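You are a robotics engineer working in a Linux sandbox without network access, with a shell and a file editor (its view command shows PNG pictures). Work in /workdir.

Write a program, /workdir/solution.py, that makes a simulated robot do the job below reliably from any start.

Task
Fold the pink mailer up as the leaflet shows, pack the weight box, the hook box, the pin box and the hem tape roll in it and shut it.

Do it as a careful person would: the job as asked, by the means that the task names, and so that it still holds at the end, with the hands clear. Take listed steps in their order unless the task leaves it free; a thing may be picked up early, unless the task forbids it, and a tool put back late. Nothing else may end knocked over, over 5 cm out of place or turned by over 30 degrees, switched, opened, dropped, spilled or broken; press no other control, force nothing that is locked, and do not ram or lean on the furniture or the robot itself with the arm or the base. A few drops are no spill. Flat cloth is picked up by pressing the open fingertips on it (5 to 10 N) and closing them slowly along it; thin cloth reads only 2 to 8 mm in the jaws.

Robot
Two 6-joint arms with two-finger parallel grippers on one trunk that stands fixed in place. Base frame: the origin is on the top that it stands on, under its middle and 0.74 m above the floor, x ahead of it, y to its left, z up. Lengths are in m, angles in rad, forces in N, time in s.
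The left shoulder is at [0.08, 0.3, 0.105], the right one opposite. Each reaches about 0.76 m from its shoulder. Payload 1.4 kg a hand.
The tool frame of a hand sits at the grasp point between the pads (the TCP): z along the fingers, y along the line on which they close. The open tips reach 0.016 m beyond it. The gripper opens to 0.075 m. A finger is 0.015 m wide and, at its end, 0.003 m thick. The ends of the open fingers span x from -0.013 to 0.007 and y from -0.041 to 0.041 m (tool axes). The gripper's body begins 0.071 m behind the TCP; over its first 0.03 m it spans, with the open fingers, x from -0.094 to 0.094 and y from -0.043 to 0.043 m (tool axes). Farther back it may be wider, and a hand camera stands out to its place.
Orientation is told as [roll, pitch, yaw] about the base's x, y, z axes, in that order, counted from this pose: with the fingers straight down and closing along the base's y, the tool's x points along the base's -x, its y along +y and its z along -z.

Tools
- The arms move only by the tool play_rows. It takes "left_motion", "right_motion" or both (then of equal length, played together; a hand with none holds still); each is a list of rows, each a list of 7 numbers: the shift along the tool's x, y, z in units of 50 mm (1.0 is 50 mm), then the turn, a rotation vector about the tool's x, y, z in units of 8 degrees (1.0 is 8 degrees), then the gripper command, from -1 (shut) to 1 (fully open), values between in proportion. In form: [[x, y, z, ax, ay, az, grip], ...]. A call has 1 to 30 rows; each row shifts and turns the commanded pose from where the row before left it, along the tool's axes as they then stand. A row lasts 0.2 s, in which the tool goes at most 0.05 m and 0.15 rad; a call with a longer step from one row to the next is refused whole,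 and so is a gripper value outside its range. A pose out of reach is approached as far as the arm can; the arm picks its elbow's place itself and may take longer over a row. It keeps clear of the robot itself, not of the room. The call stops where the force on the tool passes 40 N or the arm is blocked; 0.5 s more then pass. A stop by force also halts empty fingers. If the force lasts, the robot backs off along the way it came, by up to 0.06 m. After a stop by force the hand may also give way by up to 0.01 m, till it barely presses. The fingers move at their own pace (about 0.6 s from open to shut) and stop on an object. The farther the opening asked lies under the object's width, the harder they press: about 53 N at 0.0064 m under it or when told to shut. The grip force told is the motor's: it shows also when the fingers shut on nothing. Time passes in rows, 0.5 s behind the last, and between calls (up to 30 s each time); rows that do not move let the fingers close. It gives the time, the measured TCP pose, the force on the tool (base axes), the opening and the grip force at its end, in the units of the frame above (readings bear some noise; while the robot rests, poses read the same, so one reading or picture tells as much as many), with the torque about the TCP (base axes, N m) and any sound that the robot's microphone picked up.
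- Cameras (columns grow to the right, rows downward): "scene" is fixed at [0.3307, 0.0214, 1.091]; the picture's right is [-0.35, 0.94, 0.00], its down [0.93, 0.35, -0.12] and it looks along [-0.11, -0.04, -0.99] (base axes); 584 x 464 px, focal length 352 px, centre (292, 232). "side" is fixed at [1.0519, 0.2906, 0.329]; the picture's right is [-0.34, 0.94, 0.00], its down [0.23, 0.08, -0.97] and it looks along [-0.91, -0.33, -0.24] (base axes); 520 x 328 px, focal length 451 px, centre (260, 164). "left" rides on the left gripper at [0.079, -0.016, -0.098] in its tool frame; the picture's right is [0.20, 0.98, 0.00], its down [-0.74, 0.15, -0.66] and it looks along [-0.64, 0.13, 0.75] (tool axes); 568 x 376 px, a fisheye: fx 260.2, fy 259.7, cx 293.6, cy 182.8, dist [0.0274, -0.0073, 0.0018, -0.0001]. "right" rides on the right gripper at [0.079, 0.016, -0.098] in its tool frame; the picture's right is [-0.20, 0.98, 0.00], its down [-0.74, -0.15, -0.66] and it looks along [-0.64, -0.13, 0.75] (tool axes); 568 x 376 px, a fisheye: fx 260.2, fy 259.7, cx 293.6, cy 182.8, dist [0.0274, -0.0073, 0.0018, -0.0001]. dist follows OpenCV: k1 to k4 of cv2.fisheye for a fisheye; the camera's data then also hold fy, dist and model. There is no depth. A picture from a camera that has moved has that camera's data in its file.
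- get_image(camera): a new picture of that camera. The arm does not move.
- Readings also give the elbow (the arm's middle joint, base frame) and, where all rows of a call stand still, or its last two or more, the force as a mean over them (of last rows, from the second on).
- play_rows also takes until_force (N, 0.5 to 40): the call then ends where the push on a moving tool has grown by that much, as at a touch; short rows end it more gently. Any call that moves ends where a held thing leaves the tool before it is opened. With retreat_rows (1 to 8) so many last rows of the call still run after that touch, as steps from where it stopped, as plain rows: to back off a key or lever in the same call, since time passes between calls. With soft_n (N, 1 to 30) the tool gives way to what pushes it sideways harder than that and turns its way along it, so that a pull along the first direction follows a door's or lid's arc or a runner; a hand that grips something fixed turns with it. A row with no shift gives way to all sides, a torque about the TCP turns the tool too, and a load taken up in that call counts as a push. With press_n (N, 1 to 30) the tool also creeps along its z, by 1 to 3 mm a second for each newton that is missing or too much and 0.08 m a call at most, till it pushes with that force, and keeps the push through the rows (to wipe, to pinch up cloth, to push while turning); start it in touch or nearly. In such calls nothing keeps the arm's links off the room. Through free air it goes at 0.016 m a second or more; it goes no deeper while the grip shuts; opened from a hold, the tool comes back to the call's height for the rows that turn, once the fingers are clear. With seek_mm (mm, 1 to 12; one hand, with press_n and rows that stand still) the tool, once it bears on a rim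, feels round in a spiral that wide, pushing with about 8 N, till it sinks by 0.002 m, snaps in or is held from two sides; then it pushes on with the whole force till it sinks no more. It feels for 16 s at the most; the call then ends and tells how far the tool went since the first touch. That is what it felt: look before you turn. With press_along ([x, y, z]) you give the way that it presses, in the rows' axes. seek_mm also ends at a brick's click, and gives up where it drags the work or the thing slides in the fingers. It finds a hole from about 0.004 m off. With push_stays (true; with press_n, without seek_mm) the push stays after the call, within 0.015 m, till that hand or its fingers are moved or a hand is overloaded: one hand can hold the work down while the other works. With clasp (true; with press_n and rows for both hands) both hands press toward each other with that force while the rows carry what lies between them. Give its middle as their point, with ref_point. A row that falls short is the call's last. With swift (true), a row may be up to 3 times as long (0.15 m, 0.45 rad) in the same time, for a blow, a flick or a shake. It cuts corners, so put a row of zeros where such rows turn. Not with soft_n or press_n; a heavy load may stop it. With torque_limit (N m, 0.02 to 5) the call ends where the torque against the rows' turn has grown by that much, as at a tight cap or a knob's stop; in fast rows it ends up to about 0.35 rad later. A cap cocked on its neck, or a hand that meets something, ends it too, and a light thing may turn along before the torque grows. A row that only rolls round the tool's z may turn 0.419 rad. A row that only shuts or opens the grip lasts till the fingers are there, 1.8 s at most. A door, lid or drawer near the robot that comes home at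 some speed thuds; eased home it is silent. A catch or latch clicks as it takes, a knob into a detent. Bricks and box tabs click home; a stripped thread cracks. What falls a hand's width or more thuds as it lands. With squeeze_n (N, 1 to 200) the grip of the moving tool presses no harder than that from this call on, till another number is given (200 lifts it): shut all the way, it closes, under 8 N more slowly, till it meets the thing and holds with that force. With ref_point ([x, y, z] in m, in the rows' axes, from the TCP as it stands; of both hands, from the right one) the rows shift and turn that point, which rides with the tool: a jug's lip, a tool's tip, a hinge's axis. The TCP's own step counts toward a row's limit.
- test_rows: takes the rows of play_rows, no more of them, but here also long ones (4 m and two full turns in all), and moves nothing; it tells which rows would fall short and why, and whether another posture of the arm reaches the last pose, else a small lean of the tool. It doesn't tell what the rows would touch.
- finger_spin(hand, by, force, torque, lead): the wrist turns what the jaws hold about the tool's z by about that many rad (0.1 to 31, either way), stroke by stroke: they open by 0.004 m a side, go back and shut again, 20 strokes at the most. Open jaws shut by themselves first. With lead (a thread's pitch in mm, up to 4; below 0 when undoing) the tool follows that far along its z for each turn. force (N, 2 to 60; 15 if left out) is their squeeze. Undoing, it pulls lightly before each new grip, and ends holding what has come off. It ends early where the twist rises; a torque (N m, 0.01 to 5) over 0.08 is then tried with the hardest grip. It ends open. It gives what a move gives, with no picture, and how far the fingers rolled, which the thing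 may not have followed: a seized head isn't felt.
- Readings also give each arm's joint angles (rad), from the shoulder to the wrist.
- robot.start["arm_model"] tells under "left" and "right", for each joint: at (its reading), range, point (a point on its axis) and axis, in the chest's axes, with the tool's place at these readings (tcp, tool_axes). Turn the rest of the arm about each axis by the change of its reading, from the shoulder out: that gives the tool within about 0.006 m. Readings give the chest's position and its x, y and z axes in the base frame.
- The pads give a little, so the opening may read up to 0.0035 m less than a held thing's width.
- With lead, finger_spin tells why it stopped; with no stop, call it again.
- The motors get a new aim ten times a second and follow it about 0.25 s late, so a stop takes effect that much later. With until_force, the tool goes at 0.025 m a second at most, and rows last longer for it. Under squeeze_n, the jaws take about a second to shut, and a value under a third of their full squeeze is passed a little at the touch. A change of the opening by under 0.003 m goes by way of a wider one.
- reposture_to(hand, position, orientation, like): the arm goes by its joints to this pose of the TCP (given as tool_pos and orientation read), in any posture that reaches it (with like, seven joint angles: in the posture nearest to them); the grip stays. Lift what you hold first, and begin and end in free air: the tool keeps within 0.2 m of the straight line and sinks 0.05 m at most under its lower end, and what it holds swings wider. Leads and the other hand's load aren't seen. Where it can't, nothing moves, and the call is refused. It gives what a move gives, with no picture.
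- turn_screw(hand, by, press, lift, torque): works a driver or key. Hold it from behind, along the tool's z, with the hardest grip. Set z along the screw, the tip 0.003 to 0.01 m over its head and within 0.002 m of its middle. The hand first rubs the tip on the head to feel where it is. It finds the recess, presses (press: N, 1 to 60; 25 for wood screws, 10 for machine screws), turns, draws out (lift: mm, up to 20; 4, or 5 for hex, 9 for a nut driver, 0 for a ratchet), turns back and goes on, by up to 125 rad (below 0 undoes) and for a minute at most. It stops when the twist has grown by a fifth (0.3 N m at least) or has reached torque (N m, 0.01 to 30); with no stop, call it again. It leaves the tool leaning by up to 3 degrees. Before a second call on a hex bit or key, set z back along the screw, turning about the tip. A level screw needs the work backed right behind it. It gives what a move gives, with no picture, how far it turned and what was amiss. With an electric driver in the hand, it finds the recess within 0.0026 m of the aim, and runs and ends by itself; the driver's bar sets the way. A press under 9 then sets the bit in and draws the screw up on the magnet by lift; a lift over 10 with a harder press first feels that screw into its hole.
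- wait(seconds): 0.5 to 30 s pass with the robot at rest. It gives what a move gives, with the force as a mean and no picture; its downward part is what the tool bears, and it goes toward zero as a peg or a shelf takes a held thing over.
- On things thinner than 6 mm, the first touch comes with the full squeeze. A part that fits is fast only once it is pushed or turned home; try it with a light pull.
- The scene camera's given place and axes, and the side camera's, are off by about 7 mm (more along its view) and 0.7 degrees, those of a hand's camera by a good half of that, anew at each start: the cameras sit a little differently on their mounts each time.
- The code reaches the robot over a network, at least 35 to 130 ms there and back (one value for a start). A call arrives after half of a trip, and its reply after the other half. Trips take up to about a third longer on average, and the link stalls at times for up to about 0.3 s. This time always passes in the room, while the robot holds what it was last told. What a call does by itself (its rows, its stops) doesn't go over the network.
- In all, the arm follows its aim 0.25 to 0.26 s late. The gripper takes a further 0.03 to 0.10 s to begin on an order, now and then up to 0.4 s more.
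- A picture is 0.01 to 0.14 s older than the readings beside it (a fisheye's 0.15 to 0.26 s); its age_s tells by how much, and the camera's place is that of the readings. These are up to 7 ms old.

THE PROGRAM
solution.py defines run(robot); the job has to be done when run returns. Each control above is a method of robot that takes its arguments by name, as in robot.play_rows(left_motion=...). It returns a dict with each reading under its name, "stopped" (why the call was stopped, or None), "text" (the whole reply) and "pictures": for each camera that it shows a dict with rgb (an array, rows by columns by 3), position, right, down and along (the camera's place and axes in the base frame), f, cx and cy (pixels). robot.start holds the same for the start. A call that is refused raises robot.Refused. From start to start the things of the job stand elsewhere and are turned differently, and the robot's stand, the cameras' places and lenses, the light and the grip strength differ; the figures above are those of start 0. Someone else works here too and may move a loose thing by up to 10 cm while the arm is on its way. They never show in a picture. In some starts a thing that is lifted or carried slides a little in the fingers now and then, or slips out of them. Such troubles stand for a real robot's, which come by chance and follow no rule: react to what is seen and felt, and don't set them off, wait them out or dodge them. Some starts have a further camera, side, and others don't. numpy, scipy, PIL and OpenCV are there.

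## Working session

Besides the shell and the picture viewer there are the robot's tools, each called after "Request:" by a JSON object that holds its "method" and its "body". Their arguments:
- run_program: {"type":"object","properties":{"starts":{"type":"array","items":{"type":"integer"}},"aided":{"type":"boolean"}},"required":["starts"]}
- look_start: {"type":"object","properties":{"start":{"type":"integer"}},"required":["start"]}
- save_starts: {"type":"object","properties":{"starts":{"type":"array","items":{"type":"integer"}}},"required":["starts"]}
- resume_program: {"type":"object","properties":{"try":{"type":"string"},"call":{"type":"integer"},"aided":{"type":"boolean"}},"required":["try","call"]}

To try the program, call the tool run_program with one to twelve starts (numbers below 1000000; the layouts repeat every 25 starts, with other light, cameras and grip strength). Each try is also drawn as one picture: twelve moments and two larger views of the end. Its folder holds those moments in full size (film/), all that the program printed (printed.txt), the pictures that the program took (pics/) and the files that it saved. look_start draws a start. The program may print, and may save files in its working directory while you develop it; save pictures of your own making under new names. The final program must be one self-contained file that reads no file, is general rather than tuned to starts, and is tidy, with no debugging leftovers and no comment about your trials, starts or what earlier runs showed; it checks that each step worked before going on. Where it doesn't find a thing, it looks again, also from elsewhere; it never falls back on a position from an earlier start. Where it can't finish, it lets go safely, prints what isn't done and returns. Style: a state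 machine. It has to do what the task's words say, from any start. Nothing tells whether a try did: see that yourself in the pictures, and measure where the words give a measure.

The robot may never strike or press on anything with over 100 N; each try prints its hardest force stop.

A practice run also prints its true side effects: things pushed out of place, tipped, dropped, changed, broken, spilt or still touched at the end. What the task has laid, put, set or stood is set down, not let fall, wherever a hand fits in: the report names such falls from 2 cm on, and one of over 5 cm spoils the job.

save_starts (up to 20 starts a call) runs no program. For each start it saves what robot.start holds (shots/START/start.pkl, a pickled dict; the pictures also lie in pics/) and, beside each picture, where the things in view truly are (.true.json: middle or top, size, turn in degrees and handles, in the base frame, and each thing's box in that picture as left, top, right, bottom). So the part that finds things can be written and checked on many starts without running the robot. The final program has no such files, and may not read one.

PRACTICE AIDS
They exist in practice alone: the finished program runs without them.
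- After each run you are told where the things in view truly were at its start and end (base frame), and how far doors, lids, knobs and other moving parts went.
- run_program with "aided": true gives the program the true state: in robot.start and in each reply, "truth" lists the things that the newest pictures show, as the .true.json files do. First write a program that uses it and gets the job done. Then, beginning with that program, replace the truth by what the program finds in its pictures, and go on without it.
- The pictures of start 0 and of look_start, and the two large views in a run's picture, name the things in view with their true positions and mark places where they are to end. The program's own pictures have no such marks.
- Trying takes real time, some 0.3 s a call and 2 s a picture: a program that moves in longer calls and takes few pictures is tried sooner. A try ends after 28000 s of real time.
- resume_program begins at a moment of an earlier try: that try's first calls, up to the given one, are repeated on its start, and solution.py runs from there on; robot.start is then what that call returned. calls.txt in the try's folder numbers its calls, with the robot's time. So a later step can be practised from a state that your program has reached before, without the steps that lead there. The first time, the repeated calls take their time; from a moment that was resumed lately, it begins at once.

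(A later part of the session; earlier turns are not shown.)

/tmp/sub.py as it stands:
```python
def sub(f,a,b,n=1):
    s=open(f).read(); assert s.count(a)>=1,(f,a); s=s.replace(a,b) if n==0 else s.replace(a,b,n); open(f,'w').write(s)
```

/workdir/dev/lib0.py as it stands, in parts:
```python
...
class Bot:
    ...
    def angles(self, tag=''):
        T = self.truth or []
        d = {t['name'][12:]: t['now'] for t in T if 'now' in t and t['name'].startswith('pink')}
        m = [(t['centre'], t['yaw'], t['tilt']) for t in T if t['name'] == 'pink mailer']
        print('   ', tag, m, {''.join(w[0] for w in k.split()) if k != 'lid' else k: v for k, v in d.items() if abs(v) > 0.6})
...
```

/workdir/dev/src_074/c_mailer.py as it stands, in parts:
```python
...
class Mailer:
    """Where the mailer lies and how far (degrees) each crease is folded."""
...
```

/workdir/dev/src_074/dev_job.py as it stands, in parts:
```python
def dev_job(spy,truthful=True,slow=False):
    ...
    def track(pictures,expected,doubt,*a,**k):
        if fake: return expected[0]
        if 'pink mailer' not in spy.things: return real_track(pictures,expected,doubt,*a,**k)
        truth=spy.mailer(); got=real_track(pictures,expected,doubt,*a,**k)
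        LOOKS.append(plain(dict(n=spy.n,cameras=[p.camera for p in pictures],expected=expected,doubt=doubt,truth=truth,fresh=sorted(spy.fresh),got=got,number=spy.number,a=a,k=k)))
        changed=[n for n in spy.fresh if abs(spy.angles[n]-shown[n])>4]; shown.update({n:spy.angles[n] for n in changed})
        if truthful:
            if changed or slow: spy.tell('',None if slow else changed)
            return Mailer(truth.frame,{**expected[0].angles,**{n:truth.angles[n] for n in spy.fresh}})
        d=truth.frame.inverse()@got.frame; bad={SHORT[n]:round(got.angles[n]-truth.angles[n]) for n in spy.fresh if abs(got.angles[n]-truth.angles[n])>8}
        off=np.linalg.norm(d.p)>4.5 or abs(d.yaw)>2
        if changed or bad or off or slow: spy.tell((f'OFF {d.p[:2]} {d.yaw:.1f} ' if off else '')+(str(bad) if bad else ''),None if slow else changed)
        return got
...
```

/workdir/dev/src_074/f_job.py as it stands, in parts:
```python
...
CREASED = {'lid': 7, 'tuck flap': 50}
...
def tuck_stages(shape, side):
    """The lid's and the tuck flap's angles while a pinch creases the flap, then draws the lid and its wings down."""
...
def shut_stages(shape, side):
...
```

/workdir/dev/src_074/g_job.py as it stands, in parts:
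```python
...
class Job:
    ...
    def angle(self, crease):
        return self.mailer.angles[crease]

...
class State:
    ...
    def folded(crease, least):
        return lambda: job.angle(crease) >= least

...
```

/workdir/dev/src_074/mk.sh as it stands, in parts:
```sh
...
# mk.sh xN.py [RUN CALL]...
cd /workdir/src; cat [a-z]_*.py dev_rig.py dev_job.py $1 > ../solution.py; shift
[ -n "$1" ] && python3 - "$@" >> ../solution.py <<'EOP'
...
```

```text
truly, at the start (base frame, m): pink mailer middle [0.127, -0.071, 0.002], turned 45.0 degrees; weight box middle [0.376, 0.249, 0.014], turned 64.0 degrees; pink mailer inside top [0.124, -0.068, 0.003], turned 45.0 degrees; hook box middle [0.427, 0.337, 0.015], turned 57.0 degrees; pin box middle [0.309, 0.288, 0.014], turned 62.0 degrees; hem tape roll middle [0.359, 0.377, 0.015], turned 60.0 degrees; notions order tray middle [0.368, 0.313, 0.005], turned 60.0 degrees; bobbin cover middle [0.516, 0.438, 0.018], turned 45.0 degrees; thread guide post middle [0.467, 0.481, 0.027], turned 45.0 degrees; bobbin case middle [0.58, 0.368, 0.007], turned 45.0 degrees; pin rack middle [0.52, 0.477, 0.009], turned 45.0 degrees; spool felt middle [0.563, 0.485, 0.015], turned 45.0 degrees; spool pin middle [0.516, 0.53, 0.051], turned 45.0 degrees; pink mailer right inner wall middle [0.27, 0.072, 0.002], turned to 0.0 degrees (shut 90.0, open 0.0); pink mailer front wall middle [0.195, -0.139, 0.002], turned to 0.0 degrees (shut 90.0, open 0.0); hem guide middle [0.664, 0.346, 0.008], turned 45.0 degrees
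truly, at the end (base frame, m): pink mailer middle [0.245, -0.026, 0.002], turned -121.0 degrees; weight box middle [0.378, 0.251, 0.014], turned 65.0 degrees; pink mailer inside top [0.248, -0.028, 0.003], turned -121.0 degrees; hook box middle [0.267, 0.008, 0.013], turned -121.0 degrees; pin box middle [0.31, 0.289, 0.014], turned 63.0 degrees; hem tape roll middle [0.359, 0.378, 0.015], turned 61.0 degrees; pink mailer right lid wing middle [0.268, -0.17, 0.124], turned to 0.8 degrees (shut 90.0, open 0.0); pink mailer tuck flap middle [0.36, -0.095, 0.204], turned to -1.1 degrees (shut 90.0, open 0.0); notions order tray middle [0.369, 0.314, 0.005], turned 61.0 degrees; pink mailer lid middle [0.325, -0.074, 0.123], turned to -24.7 degrees (shut 90.0, open 0.0); pink mailer right back ear middle [0.227, -0.126, 0.034], turned to 89.6 degrees (shut 90.0, open 0.0); pink mailer right wall top middle [0.196, -0.108, 0.067], turned to 80.5 degrees (shut 90.0, open 0.0); pink mailer left wall top middle [0.294, 0.056, 0.067], turned to 79.8 degrees (shut 90.0, open 0.0); pink mailer left front ear middle [0.262, 0.075, 0.035], turned to 89.5 degrees (shut 90.0, open 0.0); pink mailer right outer wall middle [0.194, -0.111, 0.034], turned to 89.6 degrees (shut 90.0, open 0.0); pink mailer left lid wing middle [0.382, 0.021, 0.124], turned to 0.4 degrees (shut 90.0, open 0.0)
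truly, parts that move: pink mailer right inner wall turns from 90 (shut) to 0 (open) degrees: 0 at the start, 0 to 111.5 on the way, 98.7 at the end; pink mailer front wall turns from 90 (shut) to 0 (open) degrees: 0 at the start, -0.1 to 158.5 on the way, 86.4 at the end; pink mailer right outer wall turns from 90 (shut) to 0 (open) degrees: 0 at the start, 0 to 90.4 on the way, 89.6 at the end; pink mailer right front ear turns from 90 (shut) to 0 (open) degrees: -0 at the start, -69.6 to 163.8 on the way, 89.5 at the end; pink mailer right wall top turns from 90 (shut) to 0 (open) degrees: 0 at the start, 0 to 98.9 on the way, 80.5 at the end; pink mailer back wall turns from 90 (shut) to 0 (open) degrees: -0 at the start, -0.1 to 138.8 on the way, 88.4 at the end; pink mailer right back ear turns from 90 (shut) to 0 (open) degrees: 0 at the start, -8.1 to 152.7 on the way, 89.6 at the end; pink mailer left outer wall turns from 90 (shut) to 0 (open) degrees: 0 at the start, 0 to 90.5 on the way, 89.6 at the end

start 128: the program ran to its end; ended at 651 s after 408 calls; force stops 0; side effects: none; picture: runs/074_start128/film.png
truly, at the start (base frame, m): pink mailer middle [0.092, -0.106, 0.002], turned 45.0 degrees; weight box middle [0.403, 0.23, 0.014], turned 103.0 degrees; pink mailer inside top [0.089, -0.103, 0.003], turned 45.0 degrees; hook box middle [0.387, 0.33, 0.015], turned 96.0 degrees; pin box middle [0.326, 0.217, 0.014], turned 101.0 degrees; hem tape roll middle [0.309, 0.318, 0.015], turned 99.0 degrees; notions order tray middle [0.356, 0.274, 0.005], turned 99.0 degrees; bobbin cover middle [0.481, 0.403, 0.018], turned 45.0 degrees; thread guide post middle [0.431, 0.445, 0.027], turned 45.0 degrees; bobbin case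 middle [0.544, 0.332, 0.007], turned 45.0 degrees; pin rack middle [0.484, 0.442, 0.009], turned 45.0 degrees; spool felt middle [0.528, 0.45, 0.015], turned 45.0 degrees; spool pin middle [0.481, 0.495, 0.051], turned 45.0 degrees; wound bobbin middle [0.594, 0.382, 0.006], turned 45.0 degrees; hem guide middle [0.629, 0.31, 0.008], turned 45.0 degrees; pink mailer right front ear middle [0.247, -0.086, 0.002], turned to -0.0 degrees (shut 90.0, open 0.0)
truly, at the end (base frame, m): pink mailer middle [0.26, -0.023, 0.002], turned -119.0 degrees; weight box middle [0.306, -0.008, 0.012], turned 63.0 degrees; pink mailer inside top [0.263, -0.025, 0.003], turned -119.0 degrees; hook box middle [0.266, -0.079, 0.013], turned -120.0 degrees; pin box middle [0.252, 0.013, 0.012], turned 59.0 degrees; hem tape roll middle [0.224, -0.045, 0.013], turned -15.0 degrees; pink mailer right wall top middle [0.213, -0.106, 0.067], turned to 81.9 degrees (shut 90.0, open 0.0); pink mailer front wall middle [0.202, 0.009, 0.034], turned to 86.1 degrees (shut 90.0, open 0.0); pink mailer right front ear middle [0.181, -0.088, 0.035], turned to 89.5 degrees (shut 90.0, open 0.0); pink mailer right inner wall middle [0.215, -0.103, 0.035], turned to 97.4 degrees (shut 90.0, open 0.0); pink mailer right outer wall middle [0.212, -0.109, 0.034], turned to 89.6 degrees (shut 90.0, open 0.0); pink mailer right back ear middle [0.245, -0.124, 0.034], turned to 89.5 degrees (shut 90.0, open 0.0); pink mailer back wall middle [0.317, -0.055, 0.034], turned to 87.4 degrees (shut 90.0, open 0.0); pink mailer lid middle [0.344, -0.071, 0.121], turned to -26.2 degrees (shut 90.0, open 0.0); pink mailer left wall top middle [0.306, 0.06, 0.067], turned to 81.7 degrees (shut 90.0, open 0.0);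 pink mailer left inner wall middle [0.305, 0.056, 0.036], turned to 97.6 degrees (shut 90.0, open 0.0)
truly, parts that move: pink mailer right front ear turns from 90 (shut) to 0 (open) degrees: -0 at the start, -30.7 to 161.4 on the way, 89.5 at the end; pink mailer right outer wall turns from 90 (shut) to 0 (open) degrees: 0 at the start, -0.1 to 90.4 on the way, 89.6 at the end; pink mailer right wall top turns from 90 (shut) to 0 (open) degrees: 0 at the start, 0 to 99.1 on the way, 81.9 at the end; pink mailer right inner wall turns from 90 (shut) to 0 (open) degrees: 0 at the start, 0 to 110.5 on the way, 97.4 at the end; pink mailer right back ear turns from 90 (shut) to 0 (open) degrees: 0 at the start, -5.6 to 150.7 on the way, 89.5 at the end; pink mailer front wall turns from 90 (shut) to 0 (open) degrees: 0 at the start, 0 to 147.7 on the way, 86.1 at the end; pink mailer back wall turns from 90 (shut) to 0 (open) degrees: -0 at the start, -0.5 to 137.6 on the way, 87.4 at the end; pink mailer right lid wing turns from 90 (shut) to 0 (open) degrees: 0 at the start, 0 to 2.6 on the way, 0.8 at the end

start 132: the program ran to its end; ended at 600 s after 351 calls; force stops 0; side effects: none; picture: runs/074_start132/film.png
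truly, at the start (base frame, m): pink mailer middle [0.233, 0.035, 0.002], turned 45.0 degrees; weight box middle [0.317, 0.442, 0.014], turned -54.0 degrees; pink mailer inside top [0.231, 0.038, 0.003], turned 45.0 degrees; hook box middle [0.371, 0.355, 0.015], turned -61.0 degrees; pin box middle [0.384, 0.483, 0.014], turned -56.0 degrees; hem tape roll middle [0.438, 0.397, 0.015], turned -58.0 degrees; pink mailer left front ear middle [0.213, -0.119, 0.002], turned to -0.0 degrees (shut 90.0, open 0.0); leaflet middle [-0.06, 0.479, 0.133], turned 51.0 degrees; notions order tray middle [0.377, 0.419, 0.005], turned -58.0 degrees; pink mailer front wall middle [0.301, -0.033, 0.002], turned to 0.0 degrees (shut 90.0, open 0.0); pink mailer left outer wall middle [0.141, -0.057, 0.002], turned to 0.0 degrees (shut 90.0, open 0.0); pink mailer right front ear middle [0.388, 0.055, 0.002], turned to -0.0 degrees (shut 90.0, open 0.0); pink mailer left wall top middle [0.115, -0.083, 0.002], turned to 0.0 degrees (shut 90.0, open 0.0); pink mailer left inner wall middle [0.09, -0.108, 0.002], turned to 0.0 degrees (shut 90.0, open 0.0); thread guide post middle [0.573, 0.587, 0.027], turned 45.0 degrees; pink mailer right lid wing middle [0.176, 0.25, 0.002], turned to 0.0 degrees (shut 90.0, open 0.0)
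truly, at the end (base frame, m): pink mailer middle [0.301, -0.048, 0.002], turned -88.0 degrees; weight box middle [0.333, -0.009, 0.012], turned -88.0 degrees; pink mailer inside top [0.305, -0.048, 0.003], turned -88.0 degrees; hook box middle [0.335, -0.096, 0.013], turned -96.0 degrees; pin box middle [0.279, -0.018, 0.012], turned -87.0 degrees; hem tape roll middle [0.275, -0.087, 0.013], turned -139.0 degrees; pink mailer right wall top middle [0.305, -0.143, 0.067], turned to 80.2 degrees (shut 90.0, open 0.0); pink mailer front wall middle [0.235, -0.05, 0.034], turned to 86.3 degrees (shut 90.0, open 0.0); pink mailer right front ear middle [0.268, -0.144, 0.035], turned to 89.5 degrees (shut 90.0, open 0.0); pink mailer right inner wall middle [0.305, -0.139, 0.036], turned to 99.1 degrees (shut 90.0, open 0.0); pink mailer right outer wall middle [0.305, -0.146, 0.034], turned to 89.6 degrees (shut 90.0, open 0.0); pink mailer right back ear middle [0.342, -0.142, 0.035], turned to 89.5 degrees (shut 90.0, open 0.0); pink mailer back wall middle [0.367, -0.045, 0.034], turned to 86.3 degrees (shut 90.0, open 0.0); pink mailer lid middle [0.395, -0.044, 0.123], turned to -21.0 degrees (shut 90.0, open 0.0); pink mailer left wall top middle [0.298, 0.047, 0.067], turned to 80.9 degrees (shut 90.0, open 0.0); pink mailer right lid wing middle [0.4, -0.156, 0.124], turned to 1.0 degrees (shut 90.0, open 0.0)
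truly, parts that move: pink mailer left front ear turns from 90 (shut) to 0 (open) degrees: -0 at the start, -69.6 to 159.2 on the way, 89.5 at the end; pink mailer front wall turns from 90 (shut) to 0 (open) degrees: 0 at the start, 0 to 158.6 on the way, 86.3 at the end; pink mailer left outer wall turns from 90 (shut) to 0 (open) degrees: 0 at the start, -0.1 to 90.4 on the way, 89.6 at the end; pink mailer right front ear turns from 90 (shut) to 0 (open) degrees: -0 at the start, -69.6 to 167.2 on the way, 89.5 at the end; pink mailer left wall top turns from 90 (shut) to 0 (open) degrees: 0 at the start, -0.1 to 98.5 on the way, 80.9 at the end; pink mailer left inner wall turns from 90 (shut) to 0 (open) degrees: 0 at the start, 0 to 111.5 on the way, 98.4 at the end; pink mailer right lid wing turns from 90 (shut) to 0 (open) degrees: 0 at the start, 0 to 1.3 on the way, 1 at the end; pink mailer right outer wall turns from 90 (shut) to 0 (open) degrees: 0 at the start, 0 to 90.5 on the way, 89.6 at the end

start 134: the program ran to its end; ended at 654 s after 403 calls; force stops 0; side effects: none; picture: runs/074_start134/film.png
truly, at the start (base frame, m): pink mailer middle [0.092, -0.106, 0.002], turned 45.0 degrees; weight box middle [0.418, 0.119, 0.014], turned 113.0 degrees; pink mailer inside top [0.089, -0.103, 0.003], turned 45.0 degrees; hook box middle [0.384, 0.215, 0.015], turned 106.0 degrees; pin box middle [0.345, 0.093, 0.014], turned 111.0 degrees; hem tape roll middle [0.31, 0.189, 0.015], turned 109.0 degrees; bobbin cover middle [0.481, 0.403, 0.018], turned 45.0 degrees; thread guide post middle [0.431, 0.445, 0.027], turned 45.0 degrees; notions order tray middle [0.365, 0.154, 0.005], turned 109.0 degrees; bobbin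 case middle [0.544, 0.332, 0.007], turned 45.0 degrees; pin rack middle [0.484, 0.442, 0.009], turned 45.0 degrees; spool felt middle [0.528, 0.45, 0.015], turned 45.0 degrees; spool pin middle [0.481, 0.495, 0.051], turned 45.0 degrees; wound bobbin middle [0.594, 0.382, 0.006], turned 45.0 degrees; hem guide middle [0.629, 0.31, 0.008], turned 45.0 degrees; pink mailer right front ear middle [0.247, -0.086, 0.002], turned to -0.0 degrees (shut 90.0, open 0.0)
truly, at the end (base frame, m): pink mailer middle [0.233, -0.085, 0.002], turned -119.0 degrees; weight box middle [0.278, -0.071, 0.012], turned 62.0 degrees; pink mailer inside top [0.236, -0.087, 0.003], turned -119.0 degrees; hook box middle [0.237, -0.143, 0.013], turned 55.0 degrees; pin box middle [0.226, -0.048, 0.012], turned 60.0 degrees; hem tape roll middle [0.196, -0.107, 0.013], turned -154.0 degrees; pink mailer right wall top middle [0.186, -0.168, 0.067], turned to 78.5 degrees (shut 90.0, open 0.0); pink mailer front wall middle [0.175, -0.053, 0.034], turned to 86.1 degrees (shut 90.0, open 0.0); pink mailer right front ear middle [0.153, -0.15, 0.035], turned to 89.6 degrees (shut 90.0, open 0.0); pink mailer right inner wall middle [0.188, -0.165, 0.036], turned to 100.7 degrees (shut 90.0, open 0.0); pink mailer right outer wall middle [0.184, -0.171, 0.034], turned to 89.7 degrees (shut 90.0, open 0.0); pink mailer right back ear middle [0.218, -0.186, 0.034], turned to 89.6 degrees (shut 90.0, open 0.0); pink mailer back wall middle [0.289, -0.117, 0.034], turned to 88.1 degrees (shut 90.0, open 0.0); pink mailer right lid wing middle [0.282, -0.24, 0.103], turned to 10.8 degrees (shut 90.0, open 0.0); pink mailer left wall top middle [0.279, -0.002, 0.067], turned to 79.3 degrees (shut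 90.0, open 0.0); pink mailer tuck flap middle [0.406, -0.183, 0.144], turned to -1.2 degrees (shut 90.0, open 0.0)
truly, parts that move: pink mailer right front ear turns from 90 (shut) to 0 (open) degrees: -0 at the start, -54.4 to 162.5 on the way, 89.6 at the end; pink mailer right outer wall turns from 90 (shut) to 0 (open) degrees: 0 at the start, -0.1 to 90.4 on the way, 89.7 at the end; pink mailer right wall top turns from 90 (shut) to 0 (open) degrees: 0 at the start, 0 to 99.1 on the way, 78.5 at the end; pink mailer right inner wall turns from 90 (shut) to 0 (open) degrees: 0 at the start, 0 to 112 on the way, 100.7 at the end; pink mailer right back ear turns from 90 (shut) to 0 (open) degrees: 0 at the start, -14.2 to 151 on the way, 89.6 at the end; pink mailer front wall turns from 90 (shut) to 0 (open) degrees: 0 at the start, 0 to 153.9 on the way, 86.1 at the end; pink mailer back wall turns from 90 (shut) to 0 (open) degrees: -0 at the start, -0.3 to 141.7 on the way, 88.1 at the end; pink mailer right lid wing turns from 90 (shut) to 0 (open) degrees: 0 at the start, 0 to 11.3 on the way, 10.8 at the end

start 136: the program ran to its end; ended at 388 s after 236 calls; force stops 0; side effects: none; picture: runs/074_start136/film.png
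truly, at the start (base frame, m): pink mailer middle [0.14, 0.09, 0.002], turned 90.0 degrees; weight box middle [0.162, 0.475, 0.014], turned 96.0 degrees; pink mailer inside top [0.136, 0.09, 0.003], turned 90.0 degrees; hook box middle [0.159, 0.577, 0.015], turned 89.0 degrees; pin box middle [0.084, 0.473, 0.014], turned 94.0 degrees; hem tape roll middle [0.08, 0.575, 0.015], turned 92.0 degrees; pink mailer right front ear middle [0.235, 0.214, 0.002], turned to -0.0 degrees (shut 90.0, open 0.0); pink mailer right inner wall middle [0.14, 0.292, 0.002], turned to 0.0 degrees (shut 90.0, open 0.0); pink mailer right wall top middle [0.14, 0.257, 0.002], turned to 0.0 degrees (shut 90.0, open 0.0); pink mailer front wall middle [0.236, 0.09, 0.002], turned to 0.0 degrees (shut 90.0, open 0.0); pink mailer right outer wall middle [0.14, 0.221, 0.002], turned to 0.0 degrees (shut 90.0, open 0.0); pink mailer left front ear middle [0.235, -0.034, 0.002], turned to -0.0 degrees (shut 90.0, open 0.0); pink mailer left inner wall middle [0.14, -0.112, 0.002], turned to 0.0 degrees (shut 90.0, open 0.0); pink mailer left wall top middle [0.14, -0.077, 0.002], turned to 0.0 degrees (shut 90.0, open 0.0); notions order tray middle [0.121, 0.525, 0.005], turned 92.0 degrees; pink mailer right back ear middle [0.045, 0.214, 0.002], turned to 0.0 degrees (shut 90.0, open 0.0)
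truly, at the end (base frame, m): pink mailer middle [0.213, -0.028, 0.002], turned -74.0 degrees; weight box middle [0.162, 0.475, 0.014], turned 96.0 degrees; pink mailer inside top [0.217, -0.027, 0.003], turned -74.0 degrees; hook box middle [0.159, 0.577, 0.015], turned 89.0 degrees; pin box middle [0.084, 0.473, 0.014], turned 94.0 degrees; hem tape roll middle [0.08, 0.575, 0.015], turned 92.0 degrees; pink mailer left lid wing middle [0.307, 0.114, 0.109], turned to 0.6 degrees (shut 90.0, open 0.0); pink mailer right lid wing middle [0.368, -0.1, 0.109], turned to 1.3 degrees (shut 90.0, open 0.0); pink mailer right inner wall middle [0.269, -0.222, 0.002], turned to -0.0 degrees (shut 90.0, open 0.0); pink mailer right back ear middle [0.317, -0.127, 0.032], turned to 2.8 degrees (shut 90.0, open 0.0); pink mailer right wall top middle [0.259, -0.189, 0.002], turned to 0.0 degrees (shut 90.0, open 0.0); pink mailer left back ear middle [0.251, 0.111, 0.031], turned to -1.0 degrees (shut 90.0, open 0.0); pink mailer right outer wall middle [0.249, -0.154, 0.002], turned to 0.2 degrees (shut 90.0, open 0.0); pink mailer tuck flap middle [0.399, 0.025, 0.173], turned to -1.3 degrees (shut 90.0, open 0.0); pink mailer right front ear middle [0.203, -0.128, 0.035], turned to 94.0 degrees (shut 90.0, open 0.0); pink mailer left inner wall middle [0.158, 0.166, 0.002], turned to -0.0 degrees (shut 90.0, open 0.0)
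truly, parts that move: pink mailer right front ear turns from 90 (shut) to 0 (open) degrees: -0 at the start, -47.8 to 166.2 on the way, 94 at the end; pink mailer right inner wall turns from 90 (shut) to 0 (open) degrees: 0 at the start, 0 to 0 on the way, -0 at the end; pink mailer right wall top turns from 90 (shut) to 0 (open) degrees: 0 at the start, 0 to 0.1 on the way, 0 at the end; pink mailer front wall turns from 90 (shut) to 0 (open) degrees: 0 at the start, 0 to 150.8 on the way, 85.3 at the end; pink mailer right outer wall turns from 90 (shut) to 0 (open) degrees: 0 at the start, 0 to 0.9 on the way, 0.2 at the end; pink mailer left front ear turns from 90 (shut) to 0 (open) degrees: -0 at the start, -47.8 to -0 on the way, -27.5 at the end; pink mailer left inner wall turns from 90 (shut) to 0 (open) degrees: 0 at the start, 0 to 0 on the way, -0 at the end; pink mailer left wall top turns from 90 (shut) to 0 (open) degrees: 0 at the start, 0 to 0 on the way, -0 at the end

start 137: the program ran to its end; ended at 647 s after 423 calls; force stops 0; side effects: none; picture: runs/074_start137/film.png
truly, at the start (base frame, m): pink mailer middle [0.092, -0.106, 0.002], turned 45.0 degrees; weight box middle [0.457, 0.24, 0.014], turned 177.0 degrees; pink mailer inside top [0.089, -0.103, 0.003], turned 45.0 degrees; hook box middle [0.356, 0.252, 0.015], turned 170.0 degrees; pin box middle [0.448, 0.162, 0.014], turned 175.0 degrees; hem tape roll middle [0.346, 0.174, 0.015], turned 173.0 degrees; notions order tray middle [0.402, 0.207, 0.005], turned 173.0 degrees; bobbin cover middle [0.481, 0.403, 0.018], turned 45.0 degrees; thread guide post middle [0.431, 0.445, 0.027], turned 45.0 degrees; bobbin case middle [0.544, 0.332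, 0.007], turned 45.0 degrees; pin rack middle [0.484, 0.442, 0.009], turned 45.0 degrees; spool felt middle [0.528, 0.45, 0.015], turned 45.0 degrees; spool pin middle [0.481, 0.495, 0.051], turned 45.0 degrees; wound bobbin middle [0.594, 0.382, 0.006], turned 45.0 degrees; hem guide middle [0.629, 0.31, 0.008], turned 45.0 degrees; pink mailer right front ear middle [0.247, -0.086, 0.002], turned to -0.0 degrees (shut 90.0, open 0.0)
truly, at the end (base frame, m): pink mailer middle [0.252, -0.024, 0.002], turned -119.0 degrees; weight box middle [0.299, -0.005, 0.012], turned 61.0 degrees; pink mailer inside top [0.256, -0.026, 0.003], turned -119.0 degrees; hook box middle [0.254, -0.082, 0.013], turned 53.0 degrees; pin box middle [0.25, 0.013, 0.012], turned -120.0 degrees; hem tape roll middle [0.215, -0.045, 0.013], turned -104.0 degrees; pink mailer right wall top middle [0.205, -0.107, 0.067], turned to 81.2 degrees (shut 90.0, open 0.0); pink mailer front wall middle [0.194, 0.009, 0.034], turned to 86.1 degrees (shut 90.0, open 0.0); pink mailer right front ear middle [0.173, -0.088, 0.035], turned to 89.5 degrees (shut 90.0, open 0.0); pink mailer right inner wall middle [0.207, -0.103, 0.036], turned to 98.1 degrees (shut 90.0, open 0.0); pink mailer right outer wall middle [0.204, -0.11, 0.034], turned to 89.6 degrees (shut 90.0, open 0.0); pink mailer right back ear middle [0.237, -0.125, 0.034], turned to 89.6 degrees (shut 90.0, open 0.0); pink mailer back wall middle [0.309, -0.056, 0.034], turned to 87.7 degrees (shut 90.0, open 0.0); pink mailer lid middle [0.334, -0.07, 0.123], turned to -23.5 degrees (shut 90.0, open 0.0); pink mailer left wall top middle [0.299, 0.059, 0.067], turned to 78.8 degrees (shut 90.0, open 0.0); pink mailer left inner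 wall middle [0.297, 0.056, 0.036], turned to 100.4 degrees (shut 90.0, open 0.0)
truly, parts that move: pink mailer right front ear turns from 90 (shut) to 0 (open) degrees: -0 at the start, -63.4 to 161.1 on the way, 89.5 at the end; pink mailer right outer wall turns from 90 (shut) to 0 (open) degrees: 0 at the start, 0 to 90.4 on the way, 89.6 at the end; pink mailer right wall top turns from 90 (shut) to 0 (open) degrees: 0 at the start, 0 to 99.1 on the way, 81.2 at the end; pink mailer right inner wall turns from 90 (shut) to 0 (open) degrees: 0 at the start, 0 to 108.9 on the way, 98.1 at the end; pink mailer right back ear turns from 90 (shut) to 0 (open) degrees: 0 at the start, -7.9 to 152.8 on the way, 89.6 at the end; pink mailer front wall turns from 90 (shut) to 0 (open) degrees: 0 at the start, 0 to 156.6 on the way, 86.1 at the end; pink mailer back wall turns from 90 (shut) to 0 (open) degrees: -0 at the start, -0.5 to 138.7 on the way, 87.7 at the end; pink mailer right lid wing turns from 90 (shut) to 0 (open) degrees: 0 at the start, 0 to 2.6 on the way, 0.9 at the end
```

```bash
cd /workdir/runs; for n in 100 106 108 115 132; do echo == $n; sed -n '/set the box between/,$p' 074_start$n/printed.txt | cut -c1-230 | head -50; done
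```

```text
== 100
== 106
== 108
== 115
== 132
```

```bash
cd /workdir/runs; ls 074_start100; tail -n 30 074_start100/printed.txt | cut -c1-250; cat ../src/oo.sh
```

```text
calls.txt
film
film.png
log.pkl
looks.pkl
out.txt
pics
printed.txt
solution.py
#!/bin/bash
# oo.sh RUN start... : compact out.txt
r=$1; shift
for n in "$@"; do echo "== $n"; cat /workdir/runs/${r}_start$n/out.txt | grep -vE "^   (stroke|press|way|legs|hold|grip|backstop|carry|seen)" | sed -E "s/ +/ /g; s/\[ /[/g; s/ \]/]/g; s/ t=[0-9]+\]/]/; s/ tilt 0//; s/([0-9])\.[0-9]?([] ])/\1\2/g; s/'[a-z]+': -?([0-9]|1[0-4])(, |\})/\2/g; s/\{(, )*/{/; s/(, )+/,/g; s/\{\} //; s/'//g" | grep -vE "^ \[[0-9]+\] (\{.*\} )?\[[-0-9,]+\] -?[0-9]+ (tilt 1 )?$" | awk '/^[a-z]/{printf "\n%s",$0;next} /^ @/{printf " @%s",$3;next} {printf " |%s",$0}' | sed -E 's/ +/ /g; s/fold (in|up) the //; s/station [0-9]+ /st /g' | cut -c1-${W:-600}; echo; done
```

```bash
cd /workdir/runs; for n in 100 106 108 115 132; do echo == $n; sed -n '/set the box between/,$p' 074_start$n/out.txt | cut -c1-230 | head -32; done
```

```text
== 100
set the box between the arms
   @ 15 362 587
Traceback (most recent call last):
  File "solution.py", line 2546, in run
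    main(spy)
    ~~~~^^^^^
  File "solution.py", line 2626, in main
    job=dev_job(spy,False); dev_states(spy,job,tries=3); job.recover()
                            ~~~~~~~~~~^^^^^^^^^^^^^^^^^
  File "solution.py", line 2622, in dev_states
    left=work_through(job,states[:until],tries); print('LEFT',[s.name for s in left][:1])
  File "solution.py", line 2464, in work_through
    state.act()
    ~~~~~~~~~^^
  File "solution.py", line 2618, in act
    try: a()
         ~^^
  File "solution.py", line 2272, in move_to_finish
    closing = [tuck_stages(later, 'right')] * (self.angle('tuck flap') < 35) + [shut_stages(later.folded(CREASED), 'right')]
              ~~~~~~~~~~~~~~~~~~~~~~~~~~~~~~^~~~~~~~~~~~~~~~~~~~~~~~~~~~~~~~
TypeError: can't multiply sequence by non-int of type 'numpy.bool'

== 106
set the box between the arms
   @ 15 369 596
Traceback (most recent call last):
  File "solution.py", line 2546, in run
    main(spy)
    ~~~~^^^^^
  File "solution.py", line 2626, in main
    job=dev_job(spy,False); dev_states(spy,job,tries=3); job.recover()
                            ~~~~~~~~~~^^^^^^^^^^^^^^^^^
  File "solution.py", line 2622, in dev_states
    left=work_through(job,states[:until],tries); print('LEFT',[s.name for s in left][:1])
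  File "solution.py", line 2464, in work_through
    state.act()
    ~~~~~~~~~^^
  File "solution.py", line 2618, in act
    try: a()
         ~^^
  File "solution.py", line 2272, in move_to_finish
    closing = [tuck_stages(later, 'right')] * (self.angle('tuck flap') < 35) + [shut_stages(later.folded(CREASED), 'right')]
              ~~~~~~~~~~~~~~~~~~~~~~~~~~~~~~^~~~~~~~~~~~~~~~~~~~~~~~~~~~~~~~
TypeError: can't multiply sequence by non-int of type 'numpy.bool'

== 108
set the box between the arms
   @ 15 431 692
Traceback (most recent call last):
  File "solution.py", line 2546, in run
    main(spy)
    ~~~~^^^^^
  File "solution.py", line 2626, in main
    job=dev_job(spy,False); dev_states(spy,job,tries=3); job.recover()
                            ~~~~~~~~~~^^^^^^^^^^^^^^^^^
  File "solution.py", line 2622, in dev_states
    left=work_through(job,states[:until],tries); print('LEFT',[s.name for s in left][:1])
  File "solution.py", line 2464, in work_through
    state.act()
    ~~~~~~~~~^^
  File "solution.py", line 2618, in act
    try: a()
         ~^^
  File "solution.py", line 2272, in move_to_finish
    closing = [tuck_stages(later, 'right')] * (self.angle('tuck flap') < 35) + [shut_stages(later.folded(CREASED), 'right')]
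              ~~~~~~~~~~~~~~~~~~~~~~~~~~~~~~^~~~~~~~~~~~~~~~~~~~~~~~~~~~~~~~
TypeError: can't multiply sequence by non-int of type 'numpy.bool'

== 115
set the box between the arms
   @ 15 364 617
Traceback (most recent call last):
  File "solution.py", line 2546, in run
    main(spy)
    ~~~~^^^^^
  File "solution.py", line 2626, in main
    job=dev_job(spy,False); dev_states(spy,job,tries=3); job.recover()
                            ~~~~~~~~~~^^^^^^^^^^^^^^^^^
  File "solution.py", line 2622, in dev_states
    left=work_through(job,states[:until],tries); print('LEFT',[s.name for s in left][:1])
  File "solution.py", line 2464, in work_through
    state.act()
    ~~~~~~~~~^^
  File "solution.py", line 2618, in act
    try: a()
         ~^^
  File "solution.py", line 2272, in move_to_finish
    closing = [tuck_stages(later, 'right')] * (self.angle('tuck flap') < 35) + [shut_stages(later.folded(CREASED), 'right')]
              ~~~~~~~~~~~~~~~~~~~~~~~~~~~~~~^~~~~~~~~~~~~~~~~~~~~~~~~~~~~~~~
TypeError: can't multiply sequence by non-int of type 'numpy.bool'

== 132
set the box between the arms
   @ 15 351 600
Traceback (most recent call last):
  File "solution.py", line 2546, in run
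    main(spy)
    ~~~~^^^^^
  File "solution.py", line 2626, in main
    job=dev_job(spy,False); dev_states(spy,job,tries=3); job.recover()
                            ~~~~~~~~~~^^^^^^^^^^^^^^^^^
  File "solution.py", line 2622, in dev_states
    left=work_through(job,states[:until],tries); print('LEFT',[s.name for s in left][:1])
  File "solution.py", line 2464, in work_through
    state.act()
    ~~~~~~~~~^^
  File "solution.py", line 2618, in act
    try: a()
         ~^^
  File "solution.py", line 2272, in move_to_finish
    closing = [tuck_stages(later, 'right')] * (self.angle('tuck flap') < 35) + [shut_stages(later.folded(CREASED), 'right')]
              ~~~~~~~~~~~~~~~~~~~~~~~~~~~~~~^~~~~~~~~~~~~~~~~~~~~~~~~~~~~~~~
TypeError: can't multiply sequence by non-int of type 'numpy.bool'
```

```bash
cd /workdir/src; cat > /tmp/e1.py <<'EOF'
import sys; sys.path.insert(0,'/tmp')
from sub import sub
sub('g_job.py','''        closing = [tuck_stages(later, 'right')] * (self.angle('tuck flap') < 35) + [shut_stages(later.folded(CREASED), 'right')]
''','''        closing = [shut_stages(later.folded(CREASED), 'right')]
        if self.angle('tuck flap') < 35:
            closing.append(tuck_stages(later, 'right'))
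''')
sub('dev_job.py','''        if fake: return expected[0]
''','''        if fake: return Mailer(expected[0].frame,{n:np.float64(v) for n,v in expected[0].angles.items()})
''')
EOF
python3 /tmp/e1.py; grep -n '\] \* (' [a-z]_*.py | cut -c1-170; W=330 ./oo.sh 074 126 136
```

```text
d_sight.py:42:        return local[..., :2] * (angle * np.polyval(self.fisheye, angle ** 2) / off)[..., None] * self.focal + self.centre
f_job.py:71:    return end_parts(grip.panel.split()[0]) if 'outer' in grip.panel else [grip.panel] + ['lid'] * ('tuck' in grip.panel)
f_job.py:89:    return pointing(side, frame(point), shape.blocks() + list(blocks), frame.R[:, 2] * (force or 0))
f_job.py:117:    stops = [(65, -5), (90, -5), (115, -3), (133, -3), (138, -4)] + [(144, -4), (149, -4)] * (not back)
g_job.py:172:        for place in [self.last_held] * (self.last_held is not None) + [tray, (tray + box) / 2, box]:
g_job.py:285:            self.look(loose=[grip.panel, 'lid'] if 'tuck' in grip.panel else [grip.panel] * (grip.panel not in self.fixed))
== 126

survey the table @0 | gauge [7 1] -0 edges 29 0.63 [0,0,0,-1,1,0] [-1,-1,1,-1,1,1] | spot 44 hem tape roll scene [-4 1] 0.47 [481 153 5]
front wall @44 | [79] {lfe: 38} [194,-143] 45 fw=93 lfe=-36 rfe=-36
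back wall @79 | st 65 [195 -35] 245 [22,30] | [88] {lfe: 37} [198,-147] 45 fw=102 | [96] {lfe: 37} [192,-52] 141 fw=93 | [105] {lfe: 36} [192,-52] 141 fw=102 | [113] {lfe: 36} [194,-33] -116 fw=93 | [121] OFF [3 -2] 0 [194,-33] -116 | [129] {lfe: 36} [194,-33] -116 bw=74 lid=-25
right front ear @129 | st 20 [300 -55] 275 [9,0] | [138] {lfe: 34} [197,-33] -115 tilt 1 fw=85 bw=70 | [152] {lfe: 33} [292,-54] -84 rfe=93
right back ear @155 | st 43 [298 -55] 275 [37,6] | [177] {lfe: 33} [290,-55] -85 bw=57 rbe=86
left front ear @177 | st 9 [296 -56] 275 [9,0] | [199] [291,-55] -85 lfe=90
left back ear @202 | st 49 [230 -115] 285 [38,0] | [216] [226,-117] -74 tilt 2 lbe=95
roll in the left wall @216 | st 50 [290 -25] 225 [27,3] | [237] [277,-23] -133 bw=90 | [246] [273,-23] -131 low=87 lwt=7 liw=6 | ! 255 None [heard: click,click] | [260] [267,-23] -129 lbe=90 lwt=79 liw=100 rbe=91
roll in the right wall @260 | st 36 [270 50] 300 [25,1] | [264] [267,-22] -129 rbe=86 | [296] [266,59] -59 tilt 1 row=86 rwt=7 riw=6 | ! 311 None [heard: click,click] | [316] OFF [0 -5] -0 [264,65] -58 rwt=80 riw=99
set the box near the tray @316 | spot 317 weight box scene [98 -5] 0.07 [-99 200 5] | spot 317 pin box scene [91 -78] 0.03 [-167 162 5] | spot 317 hem tape roll scene [-3 1] 0.47 [-217 250 5] | st 36 [255 -20] 240 [0,1,5,1,21] | handle [-60.0,20.0,40]
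pack the weight box @326 | spot 329 weight box left [99 -0] 0.01 [-307 -24 5] | spot 337 weight box left False 0 [-306 -27 5]
pack the hook box @337 | spot 340 hook box left False 0 [-41 3 3] | in [pack,transfer,transfer,approach] | the hook box is no longer where it was
pack the hook box @350 | spot 353 hook box left [-265 -46] 0.01 [-41 4 3] | spot 355 hook box left False 0 [-41 4 3] | in [pack,transfer,transfer,approach] | the hook box is no longer where it was
pack the hook box @365 | spot 367 hook box left [-265 -46] 0.01 [-41 4 3] | spot 369 hook box left False 0 [-41 4 3] | in [pack,transfer,transfer,approach] | the hook box is no longer where it was |LEFT [pack the hook box] | [379] END [245,-26] -121 fw=86 bw=88 lid=-25 lfe=90 lbe=90 low=90 lwt=80 liw=99 rfe=90 rbe=90 row=90 rwt=

== 136

survey the table @0 | gauge [2 -6] -0 edges 26 0.61 [-1,0,1,-1,-1,0] [0,-1,1,0,2,0] | spot 44 hook box scene [-3 2] 0.52 [487 -19 5] | spot 44 hem tape roll scene [-4 1] 0.47 [485 60 5]
front wall @44 | ! 76 stopped in row 18 (right hand): the arm was blocked (hand on something outside); the commanded pose is now the measured one [stopped in row 18 (right hand): the arm was blocked (hand on something outside); the commanded pose is now the measured one] | in [fold_wall,run,move,play] | the arm was held up: stop
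back wall @92 | st 83 [215 -15] 230 [20,53] | in [bring,take_hold] | the fingers missed the front wall | [102] [245,58] 88 fw=69 lfe=-27
back wall @106 | st 37 [215 -35] 245 [25,3] | [114] [246,56] 88 fw=85 | [154] [217,-31] -114 bw=75 lid=-25
right front ear @154 | st 23 [240 5] 305 [9,0] | [176] [241,11] -55 rfe=94
right back ear @179 | st 46 [210 -35] 285 [36,0] | [183] [214,-27] -74 bw=71 | ! 184 None [right hand out of reach,approached as far as the arm can: row 17 (row 17: joint 4 at its end (1 is at the shoulder); short by 0.01 m and 0.122 rad)] | in [fold_ear,enter,go,travel,play] | the arm was held up: row 17 (row 17: joint 4 at its
right back ear @196 | st 48 [213 -32] 286 [36,13]
right back ear @214 | st 46 [212 -33] 285 [33,13] |LEFT [fold in the right back ear] | [224] END [213,-28] -74 fw=85 bw=71 lid=-25 lfe=-28 rfe=94 rbe=3 | [(weig,[-498,90,14],0),(hook,[-596,115,15],0),(pin ,[-517,14,14],0),(hem ,[-616,38,15],0)]
```

```bash
cd /workdir/src; for n in 100 106 108 115 117 118 128 132 134 137; do echo "== $n"; awk '/^[a-z]/{if(s==$0)print "  AGAIN " $0; s=$0} /^  [a-z]/{print "  " s ":" $0} /OFF|\{.*\}.*\{|spot/{print "  " s ":" substr($0,1,150)}' ../runs/074_start$n/out.txt | sed -E 's/ +/ /g' | grep -v Traceback | cut -c1-170; done | head -120
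```

```text
== 100
 survey the table: spot 45 pin box scene [-1.2 -4.7] 0.38 tilt 0 [496. 67. 5.]
 survey the table: spot 45 hook box scene [-2.1 -3.6] 0.46 tilt 0 [416. -34. 5.]
 survey the table: spot 45 hem tape roll scene [-1.7 -4.2] 0.47 tilt 0 [494. -35. 5.]
 survey the table: spot 45 weight box scene [ 99.3 -10.8] 0.06 tilt 0 [418. 69. 5.]
 roll in the left wall: [239 t=388] OFF [-0.4 -5.2] 1.2 [229, -73] -103.0 tilt 0 low=86 lwt=6 liw=6
 roll in the right wall: [286 t=443] OFF [ 7.2 -1.1] 0.8 {'liw': -11, 'rwt': -9, 'lwt': 10} [291, 27] -75.0 tilt 0 rbe=89 row=86 rwt=7 riw=6
 set the box near the tray: spot 304 pin box scene [-1.2 -4.7] 0.37 tilt 0 [-225. 172. 5.]
 set the box near the tray: spot 304 hook box scene [-2.1 -3.6] 0.43 tilt 0 [-98. 152. 5.]
 set the box near the tray: spot 304 hem tape roll scene [-1.7 -4.2] 0.48 tilt 0 [-136. 220. 5.]
 set the box near the tray: spot 304 weight box scene [5.1 2.5] 0.03 tilt 0 [-188. 103. 5.]
 pack the weight box: spot 315 weight box left [-3.2 -3.3] 0.36 tilt 0 [-270. -57. 5.]
 pack the weight box: spot 317 weight box left [-3.2 -4.3] 0.36 tilt 0 [-270. -57. 5.]
 pack the hook box: spot 326 hook box left [-2.5 -4.1] 0.5 tilt 0 [-239. 42. 5.]
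 pack the hook box: spot 334 hook box left [3.9 1.4] 0.43 tilt 0 [46. 1. 3.]
 pack the pin box: spot 344 pin box left [-4.3 -5.4] 0.57 tilt 0 [-344. -32. 5.]
 pack the hem tape roll: spot 354 hem tape roll left [-3.9 -3.9] 0.46 tilt 0 [-316. 63. 5.]
== 106
 survey the table: spot 44 weight box scene [ 0.3 -4.5] 0.33 tilt 0 [446. 144. 5.]
 survey the table: spot 44 hem tape roll scene [ 1.3 -4.6] 0.45 tilt 0 [448. 15. 5.]
 survey the table: spot 44 pin box scene [ 1.9 -4.5] 0.39 tilt 0 [508. 97. 5.]
 roll in the left wall: [237 t=386] OFF [0.8 6.6] 0.5 [298, -51] -99.0 tilt 0 low=86 lwt=6 liw=5 rbe=86
 roll in the right wall: [282 t=446] OFF [ 2.6 10.1] 0.1 {'lwt': 9, 'liw': -10} [269, 49] -59.0 tilt 0 low=90 row=88 rwt=7 riw=6
 roll in the right wall: [299 t=466] OFF [0.3 8.9] -0.6 {'lwt': 8, 'rwt': 10, 'liw': -9, 'riw': -10} [267, 50] -60.0 tilt 0 rfe=90 rwt=80 riw=100
 set the box near the tray: spot 300 weight box scene [ 1. -4.6] 0.33 tilt 0 [-236. 250. 5.]
 set the box near the tray: spot 300 hem tape roll scene [ 1.3 -4.6] 0.45 tilt 0 [-112. 286. 5.]
 set the box near the tray: spot 300 pin box scene [ 1.9 -4.5] 0.38 tilt 0 [-207. 322. 5.]
 set the box near the tray: [304 t=472] OFF [0.5 8.6] -0.8 {'lwt': 8, 'rwt': 10, 'liw': -9, 'riw': -10} [267, 50] -60.0 tilt 0 
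 set the box near the tray: [308 t=477] OFF [0. 8.7] -0.3 {'lwt': 8, 'rwt': 10, 'liw': -9} [267, 50] -60.0 tilt 0 
 set the box near the tray: [313 t=481] OFF [1.5 9.5] -0.3 {'lwt': 8, 'liw': -10, 'riw': -10} [267, 48] -60.0 tilt 0 
 pack the weight box: spot 324 weight box left [-6.1 -6. ] 0.34 tilt 0 [-412. -76. 5.]
 pack the weight box: spot 332 weight box left [ 4.1 -1.9] 0.33 tilt 0 [-34. 1. 3.]
 pack the hook box: spot 334 hook box left [-3.8 -5.2] 0.48 tilt 0 [-329. -19. 5.]
 pack the hook box: spot 342 hook box left [ 5.8 -0.3] 0.35 tilt 0 [45. 1. 3.]
 pack the pin box: spot 351 pin box left [-0.9 -7.4] 0.5 tilt 0 [-458. -15. 5.]
 pack the hem tape roll: spot 369 hem tape roll left [-3.7 5.1] 0.38 tilt 0 [ 36. -28. 3.]
== 108
 pack the weight box: spot 389 weight box left [10. 1.2] 0.27 tilt 0 [-296. 5. 5.]
 pack the weight box: spot 396 weight box left [-4.3 0.4] 0.19 tilt 0 [-39. -0. 3.]
 pack the hook box: spot 398 hook box left [9.1 0.1] 0.46 tilt 0 [-305. -100. 5.]
 pack the pin box: spot 415 pin box left [ 4.2 -1.5] 0.57 tilt 0 [-219. -3. 5.]
 pack the hem tape roll: spot 424 hem tape roll left [5.2 0.1] 0.44 tilt 0 [-227. -107. 5.]
== 115
 pack the weight box: spot 304 weight box left [-6.5 -3.2] 0.35 tilt 0 [-390. 59. 5.]
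 pack the weight box: spot 312 weight box left [ 7.7 -3.5] 0.07 tilt 0 [-43. 2. 3.]
 pack the hook box: spot 314 hook box left [-5.7 -1.4] 0.51 tilt 0 [-325. 138. 5.]
 pack the pin box: spot 332 pin box left [-3.9 -2.6] 0.54 tilt 0 [-450. 108. 5.]
 pack the hem tape roll: spot 342 hem tape roll left [24.3 19.5] 0.47 tilt 1 [-388. 147. 5.]
 pack the hem tape roll: the fingers missed the hem tape roll
 AGAIN pack the hem tape roll
 pack the hem tape roll: spot 354 hem tape roll left [-3.4 -2.7] 0.5 tilt 0 [-387. 109. 5.]
 pack the hem tape roll: spot 364 hem tape roll left [ 3.4 -2.8] 0.34 tilt 0 [ 39. -24. 3.]
== 117
 survey the table: spot 45 hook box scene [4.5 2.2] 0.44 tilt 0 [373. 102. 5.]
 survey the table: spot 45 pin box scene [5.8 1.6] 0.49 tilt 0 [479. 28. 5.]
 survey the table: spot 45 weight box scene [5. 0.9] 0.33 tilt 0 [475. 106. 5.]
 survey the table: spot 45 hem tape roll scene [5.2 1.5] 0.48 tilt 0 [378. 23. 5.]
 roll in the left wall: [274 t=421] OFF [ 1.9 -8.6] 1.2 [237, -108] -101.0 tilt 0 low=87 lwt=6 liw=5 rfe=86 rbe=90
 roll in the right wall: [334 t=500] OFF [ 2.5 -4.6] -0.7 {'rwt': 10, 'lwt': 10, 'liw': -11, 'riw': -10} [268, 30] -60.0 tilt 0 rwt=80 riw=99
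 set the box near the tray: spot 335 hook box scene [ 4. -0.] 0.03 tilt 0 [-169. 116. 5.]
 set the box near the tray: spot 335 pin box scene [5.8 1.6] 0.5 tilt 0 [-127. 238. 5.]
 set the box near the tray: spot 335 weight box scene [4.9 1. ] 0.34 tilt 0 [-201. 213. 5.]
 set the box near the tray: spot 335 hem tape roll scene False 0.0 tilt 0 [-94. 142. 5.]
 pack the weight box: spot 347 weight box left [ 4.9 -5.6] 0.23 tilt 0 [-337. -76. 5.]
 pack the hook box: spot 357 hook box left [ 4. -2.7] 0.31 tilt 0 [-235. -102. 5.]
 pack the pin box: spot 375 pin box left [ 2.9 -8.1] 0.41 tilt 0 [-320. -2. 5.]
 pack the hem tape roll: spot 384 hem tape roll left [-2. -7.2] 0.33 tilt 0 [-220. -24. 5.]
== 118
 survey the table: spot 45 weight box scene [ 1.2 -5. ] 0.12 tilt 0 [361. 4. 5.]
 set the box near the tray: spot 345 pin box scene False 0.0 tilt 0 [-74. 205. 5.]
 set the box near the tray: spot 345 weight box scene False 0.0 tilt 0 [-36. 136. 5.]
 pack the weight box: spot 356 weight box left [-4.4 -1.4] 0.3 tilt 0 [-239. -17. 5.]
 pack the hook box: spot 365 hook box left [-5.9 -0.2] 0.38 tilt 0 [-235. 84. 5.]
== 128
 survey the table: spot 45 weight box scene [-3.7 3.1] 0.3 tilt 0 [457. 18. 5.]
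 survey the table: spot 45 hem tape roll scene [-4.6 1.7] 0.39 tilt 0 [453. 146. 5.]
 survey the table: spot 45 hook box scene [-3.3 2.3] 0.45 tilt 0 [517. 100. 5.]
 set the box near the tray: spot 338 weight box scene [-3.7 3.1] 0.22 tilt 0 [-160. 169. 5.]
 set the box near the tray: spot 338 hem tape roll scene [-4.6 1.7] 0.47 tilt 0 [-270. 101. 5.]
 set the box near the tray: spot 338 hook box scene [-3.3 2.3] 0.47 tilt 0 [-261. 179. 5.]
 pack the weight box: spot 349 weight box left [2.9 5. ] 0.34 tilt 0 [-293. 0. 5.]
 pack the hook box: spot 359 hook box left [0.8 5.7] 0.53 tilt 0 [-371. -64. 5.]
 pack the hook box: spot 367 hook box left [5.1 0.1] 0.41 tilt 0 [41. 4. 3.]
 pack the pin box: spot 376 pin box left [0.7 6.5] 0.51 tilt 0 [-245. -60. 5.]
 pack the pin box: spot 383 pin box left [-2.8 -9. ] 0.36 tilt 0 [-30. -27. 3.]
 pack the hem tape roll: spot 385 hem tape roll left [-1.2 6.5] 0.46 tilt 0 [-324. -126. 5.]
 pack the hem tape roll: the fingers missed the hem tape roll
 AGAIN pack the hem tape roll
 pack the hem tape roll: spot 398 hem tape roll left [0.5 7.2] 0.33 tilt 0 [-327. -55. 5.]
 pack the hem tape roll: spot 400 hem tape roll left [-2.4 5.4] 0.48 tilt 0 [-327. -55. 5.]
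 pack the hem tape roll: spot 408 hem tape roll left [ 0.2 -4.4] 0.43 tilt 0 [ 35. -24. 3.]
== 132
 survey the table: spot 44 pin box scene [ 2.5 -4.1] 0.44 tilt 0 [424. 210. 5.]
 survey the table: spot 44 hem tape roll scene [ 2.8 -4.4] 0.44 tilt 0 [401. 111. 5.]
 survey the table: spot 44 weight box scene [ 3.1 -4.6] 0.15 tilt 0 [347. 228. 5.]
 set the box near the tray: spot 296 pin box scene [ 2.5 -4.1] 0.44 tilt 0 [-529. 94. 5.]
 set the box near the tray: spot 296 hem tape roll scene [ 2.8 -4.4] 0.44 tilt 0 [-441. 146. 5.]
 set the box near the tray: spot 296 weight box scene [ 3.1 -4.6] 0.16 tilt 0 [-489. 26. 5.]
 pack the weight box: spot 303 weight box left [-7.4 -1.1] 0.32 tilt 0 [-488. 33. 5.]
 pack the hook box: spot 314 hook box left [-10.2 -3. ] 0.41 tilt 0 [-400. 85. 5.]
 pack the pin box: spot 333 pin box left [-9.6 -5.3] 0.49 tilt 0 [-528. 103. 5.]
 pack the hem tape roll: spot 343 hem tape roll left [-4.2 -0.6] 0.44 tilt 0 [-440. 154. 5.]
== 134
 AGAIN fold up the back wall
 pack the weight box: spot 357 weight box left [5. 6.4] 0.31 tilt 0 [-285. 63. 5.]
 pack the weight box: spot 364 weight box left [-4.2 1.3] 0.22 tilt 0 [-36. 1. 3.]
 pack the hook box: spot 366 hook box left [6.8 3.5] 0.47 tilt 0 [-345. -13. 5.]
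 pack the hook box: spot 368 hook box left [5. 4.2] 0.48 tilt 0 [-345. -13. 5.]
 pack the pin box: spot 393 pin box left [ -1.8 -10.9] 0.28 tilt 0 [-30. -25. 3.]
 pack the hem tape roll: spot 395 hem tape roll left [4.5 3.1] 0.43 tilt 0 [-284. -65. 5.]
 pack the hem tape roll: spot 403 hem tape roll left [-1.1 7. ] 0.36 tilt 0 [ 37. -21. 3.]
== 137
 survey the table: spot 45 hook box scene [1.3 4.3] 0.4 tilt 0 [440. 66. 5.]
 survey the table: spot 45 pin box scene [2.7 3.2] 0.48 tilt 0 [441. -62. 5.]
 survey the table: spot 45 weight box scene [ 7. 11.] 0.07 tilt 0 [503. -13. 5.]
 AGAIN fold in the left back ear
 roll in the right wall: [365 t=535] OFF [ 4.3 -2.1] -0.8 {'liw': -11, 'riw': -8, 'lwt': 10, 'rwt': 8} [253, 56] -59.0 tilt 0 rwt=81 riw=98
 set the box near the tray: spot 366 hook box scene [0.3 4.4] 0.42 tilt 0 [-138. 198. 5.]
 set the box near the tray: spot 366 hem tape roll scene False 0.0 tilt 0 [-80. 144. 5.]
 set the box near the tray: spot 366 pin box scene [2.1 4.1] 0.49 tilt 0 [-11. 219. 5.]
```

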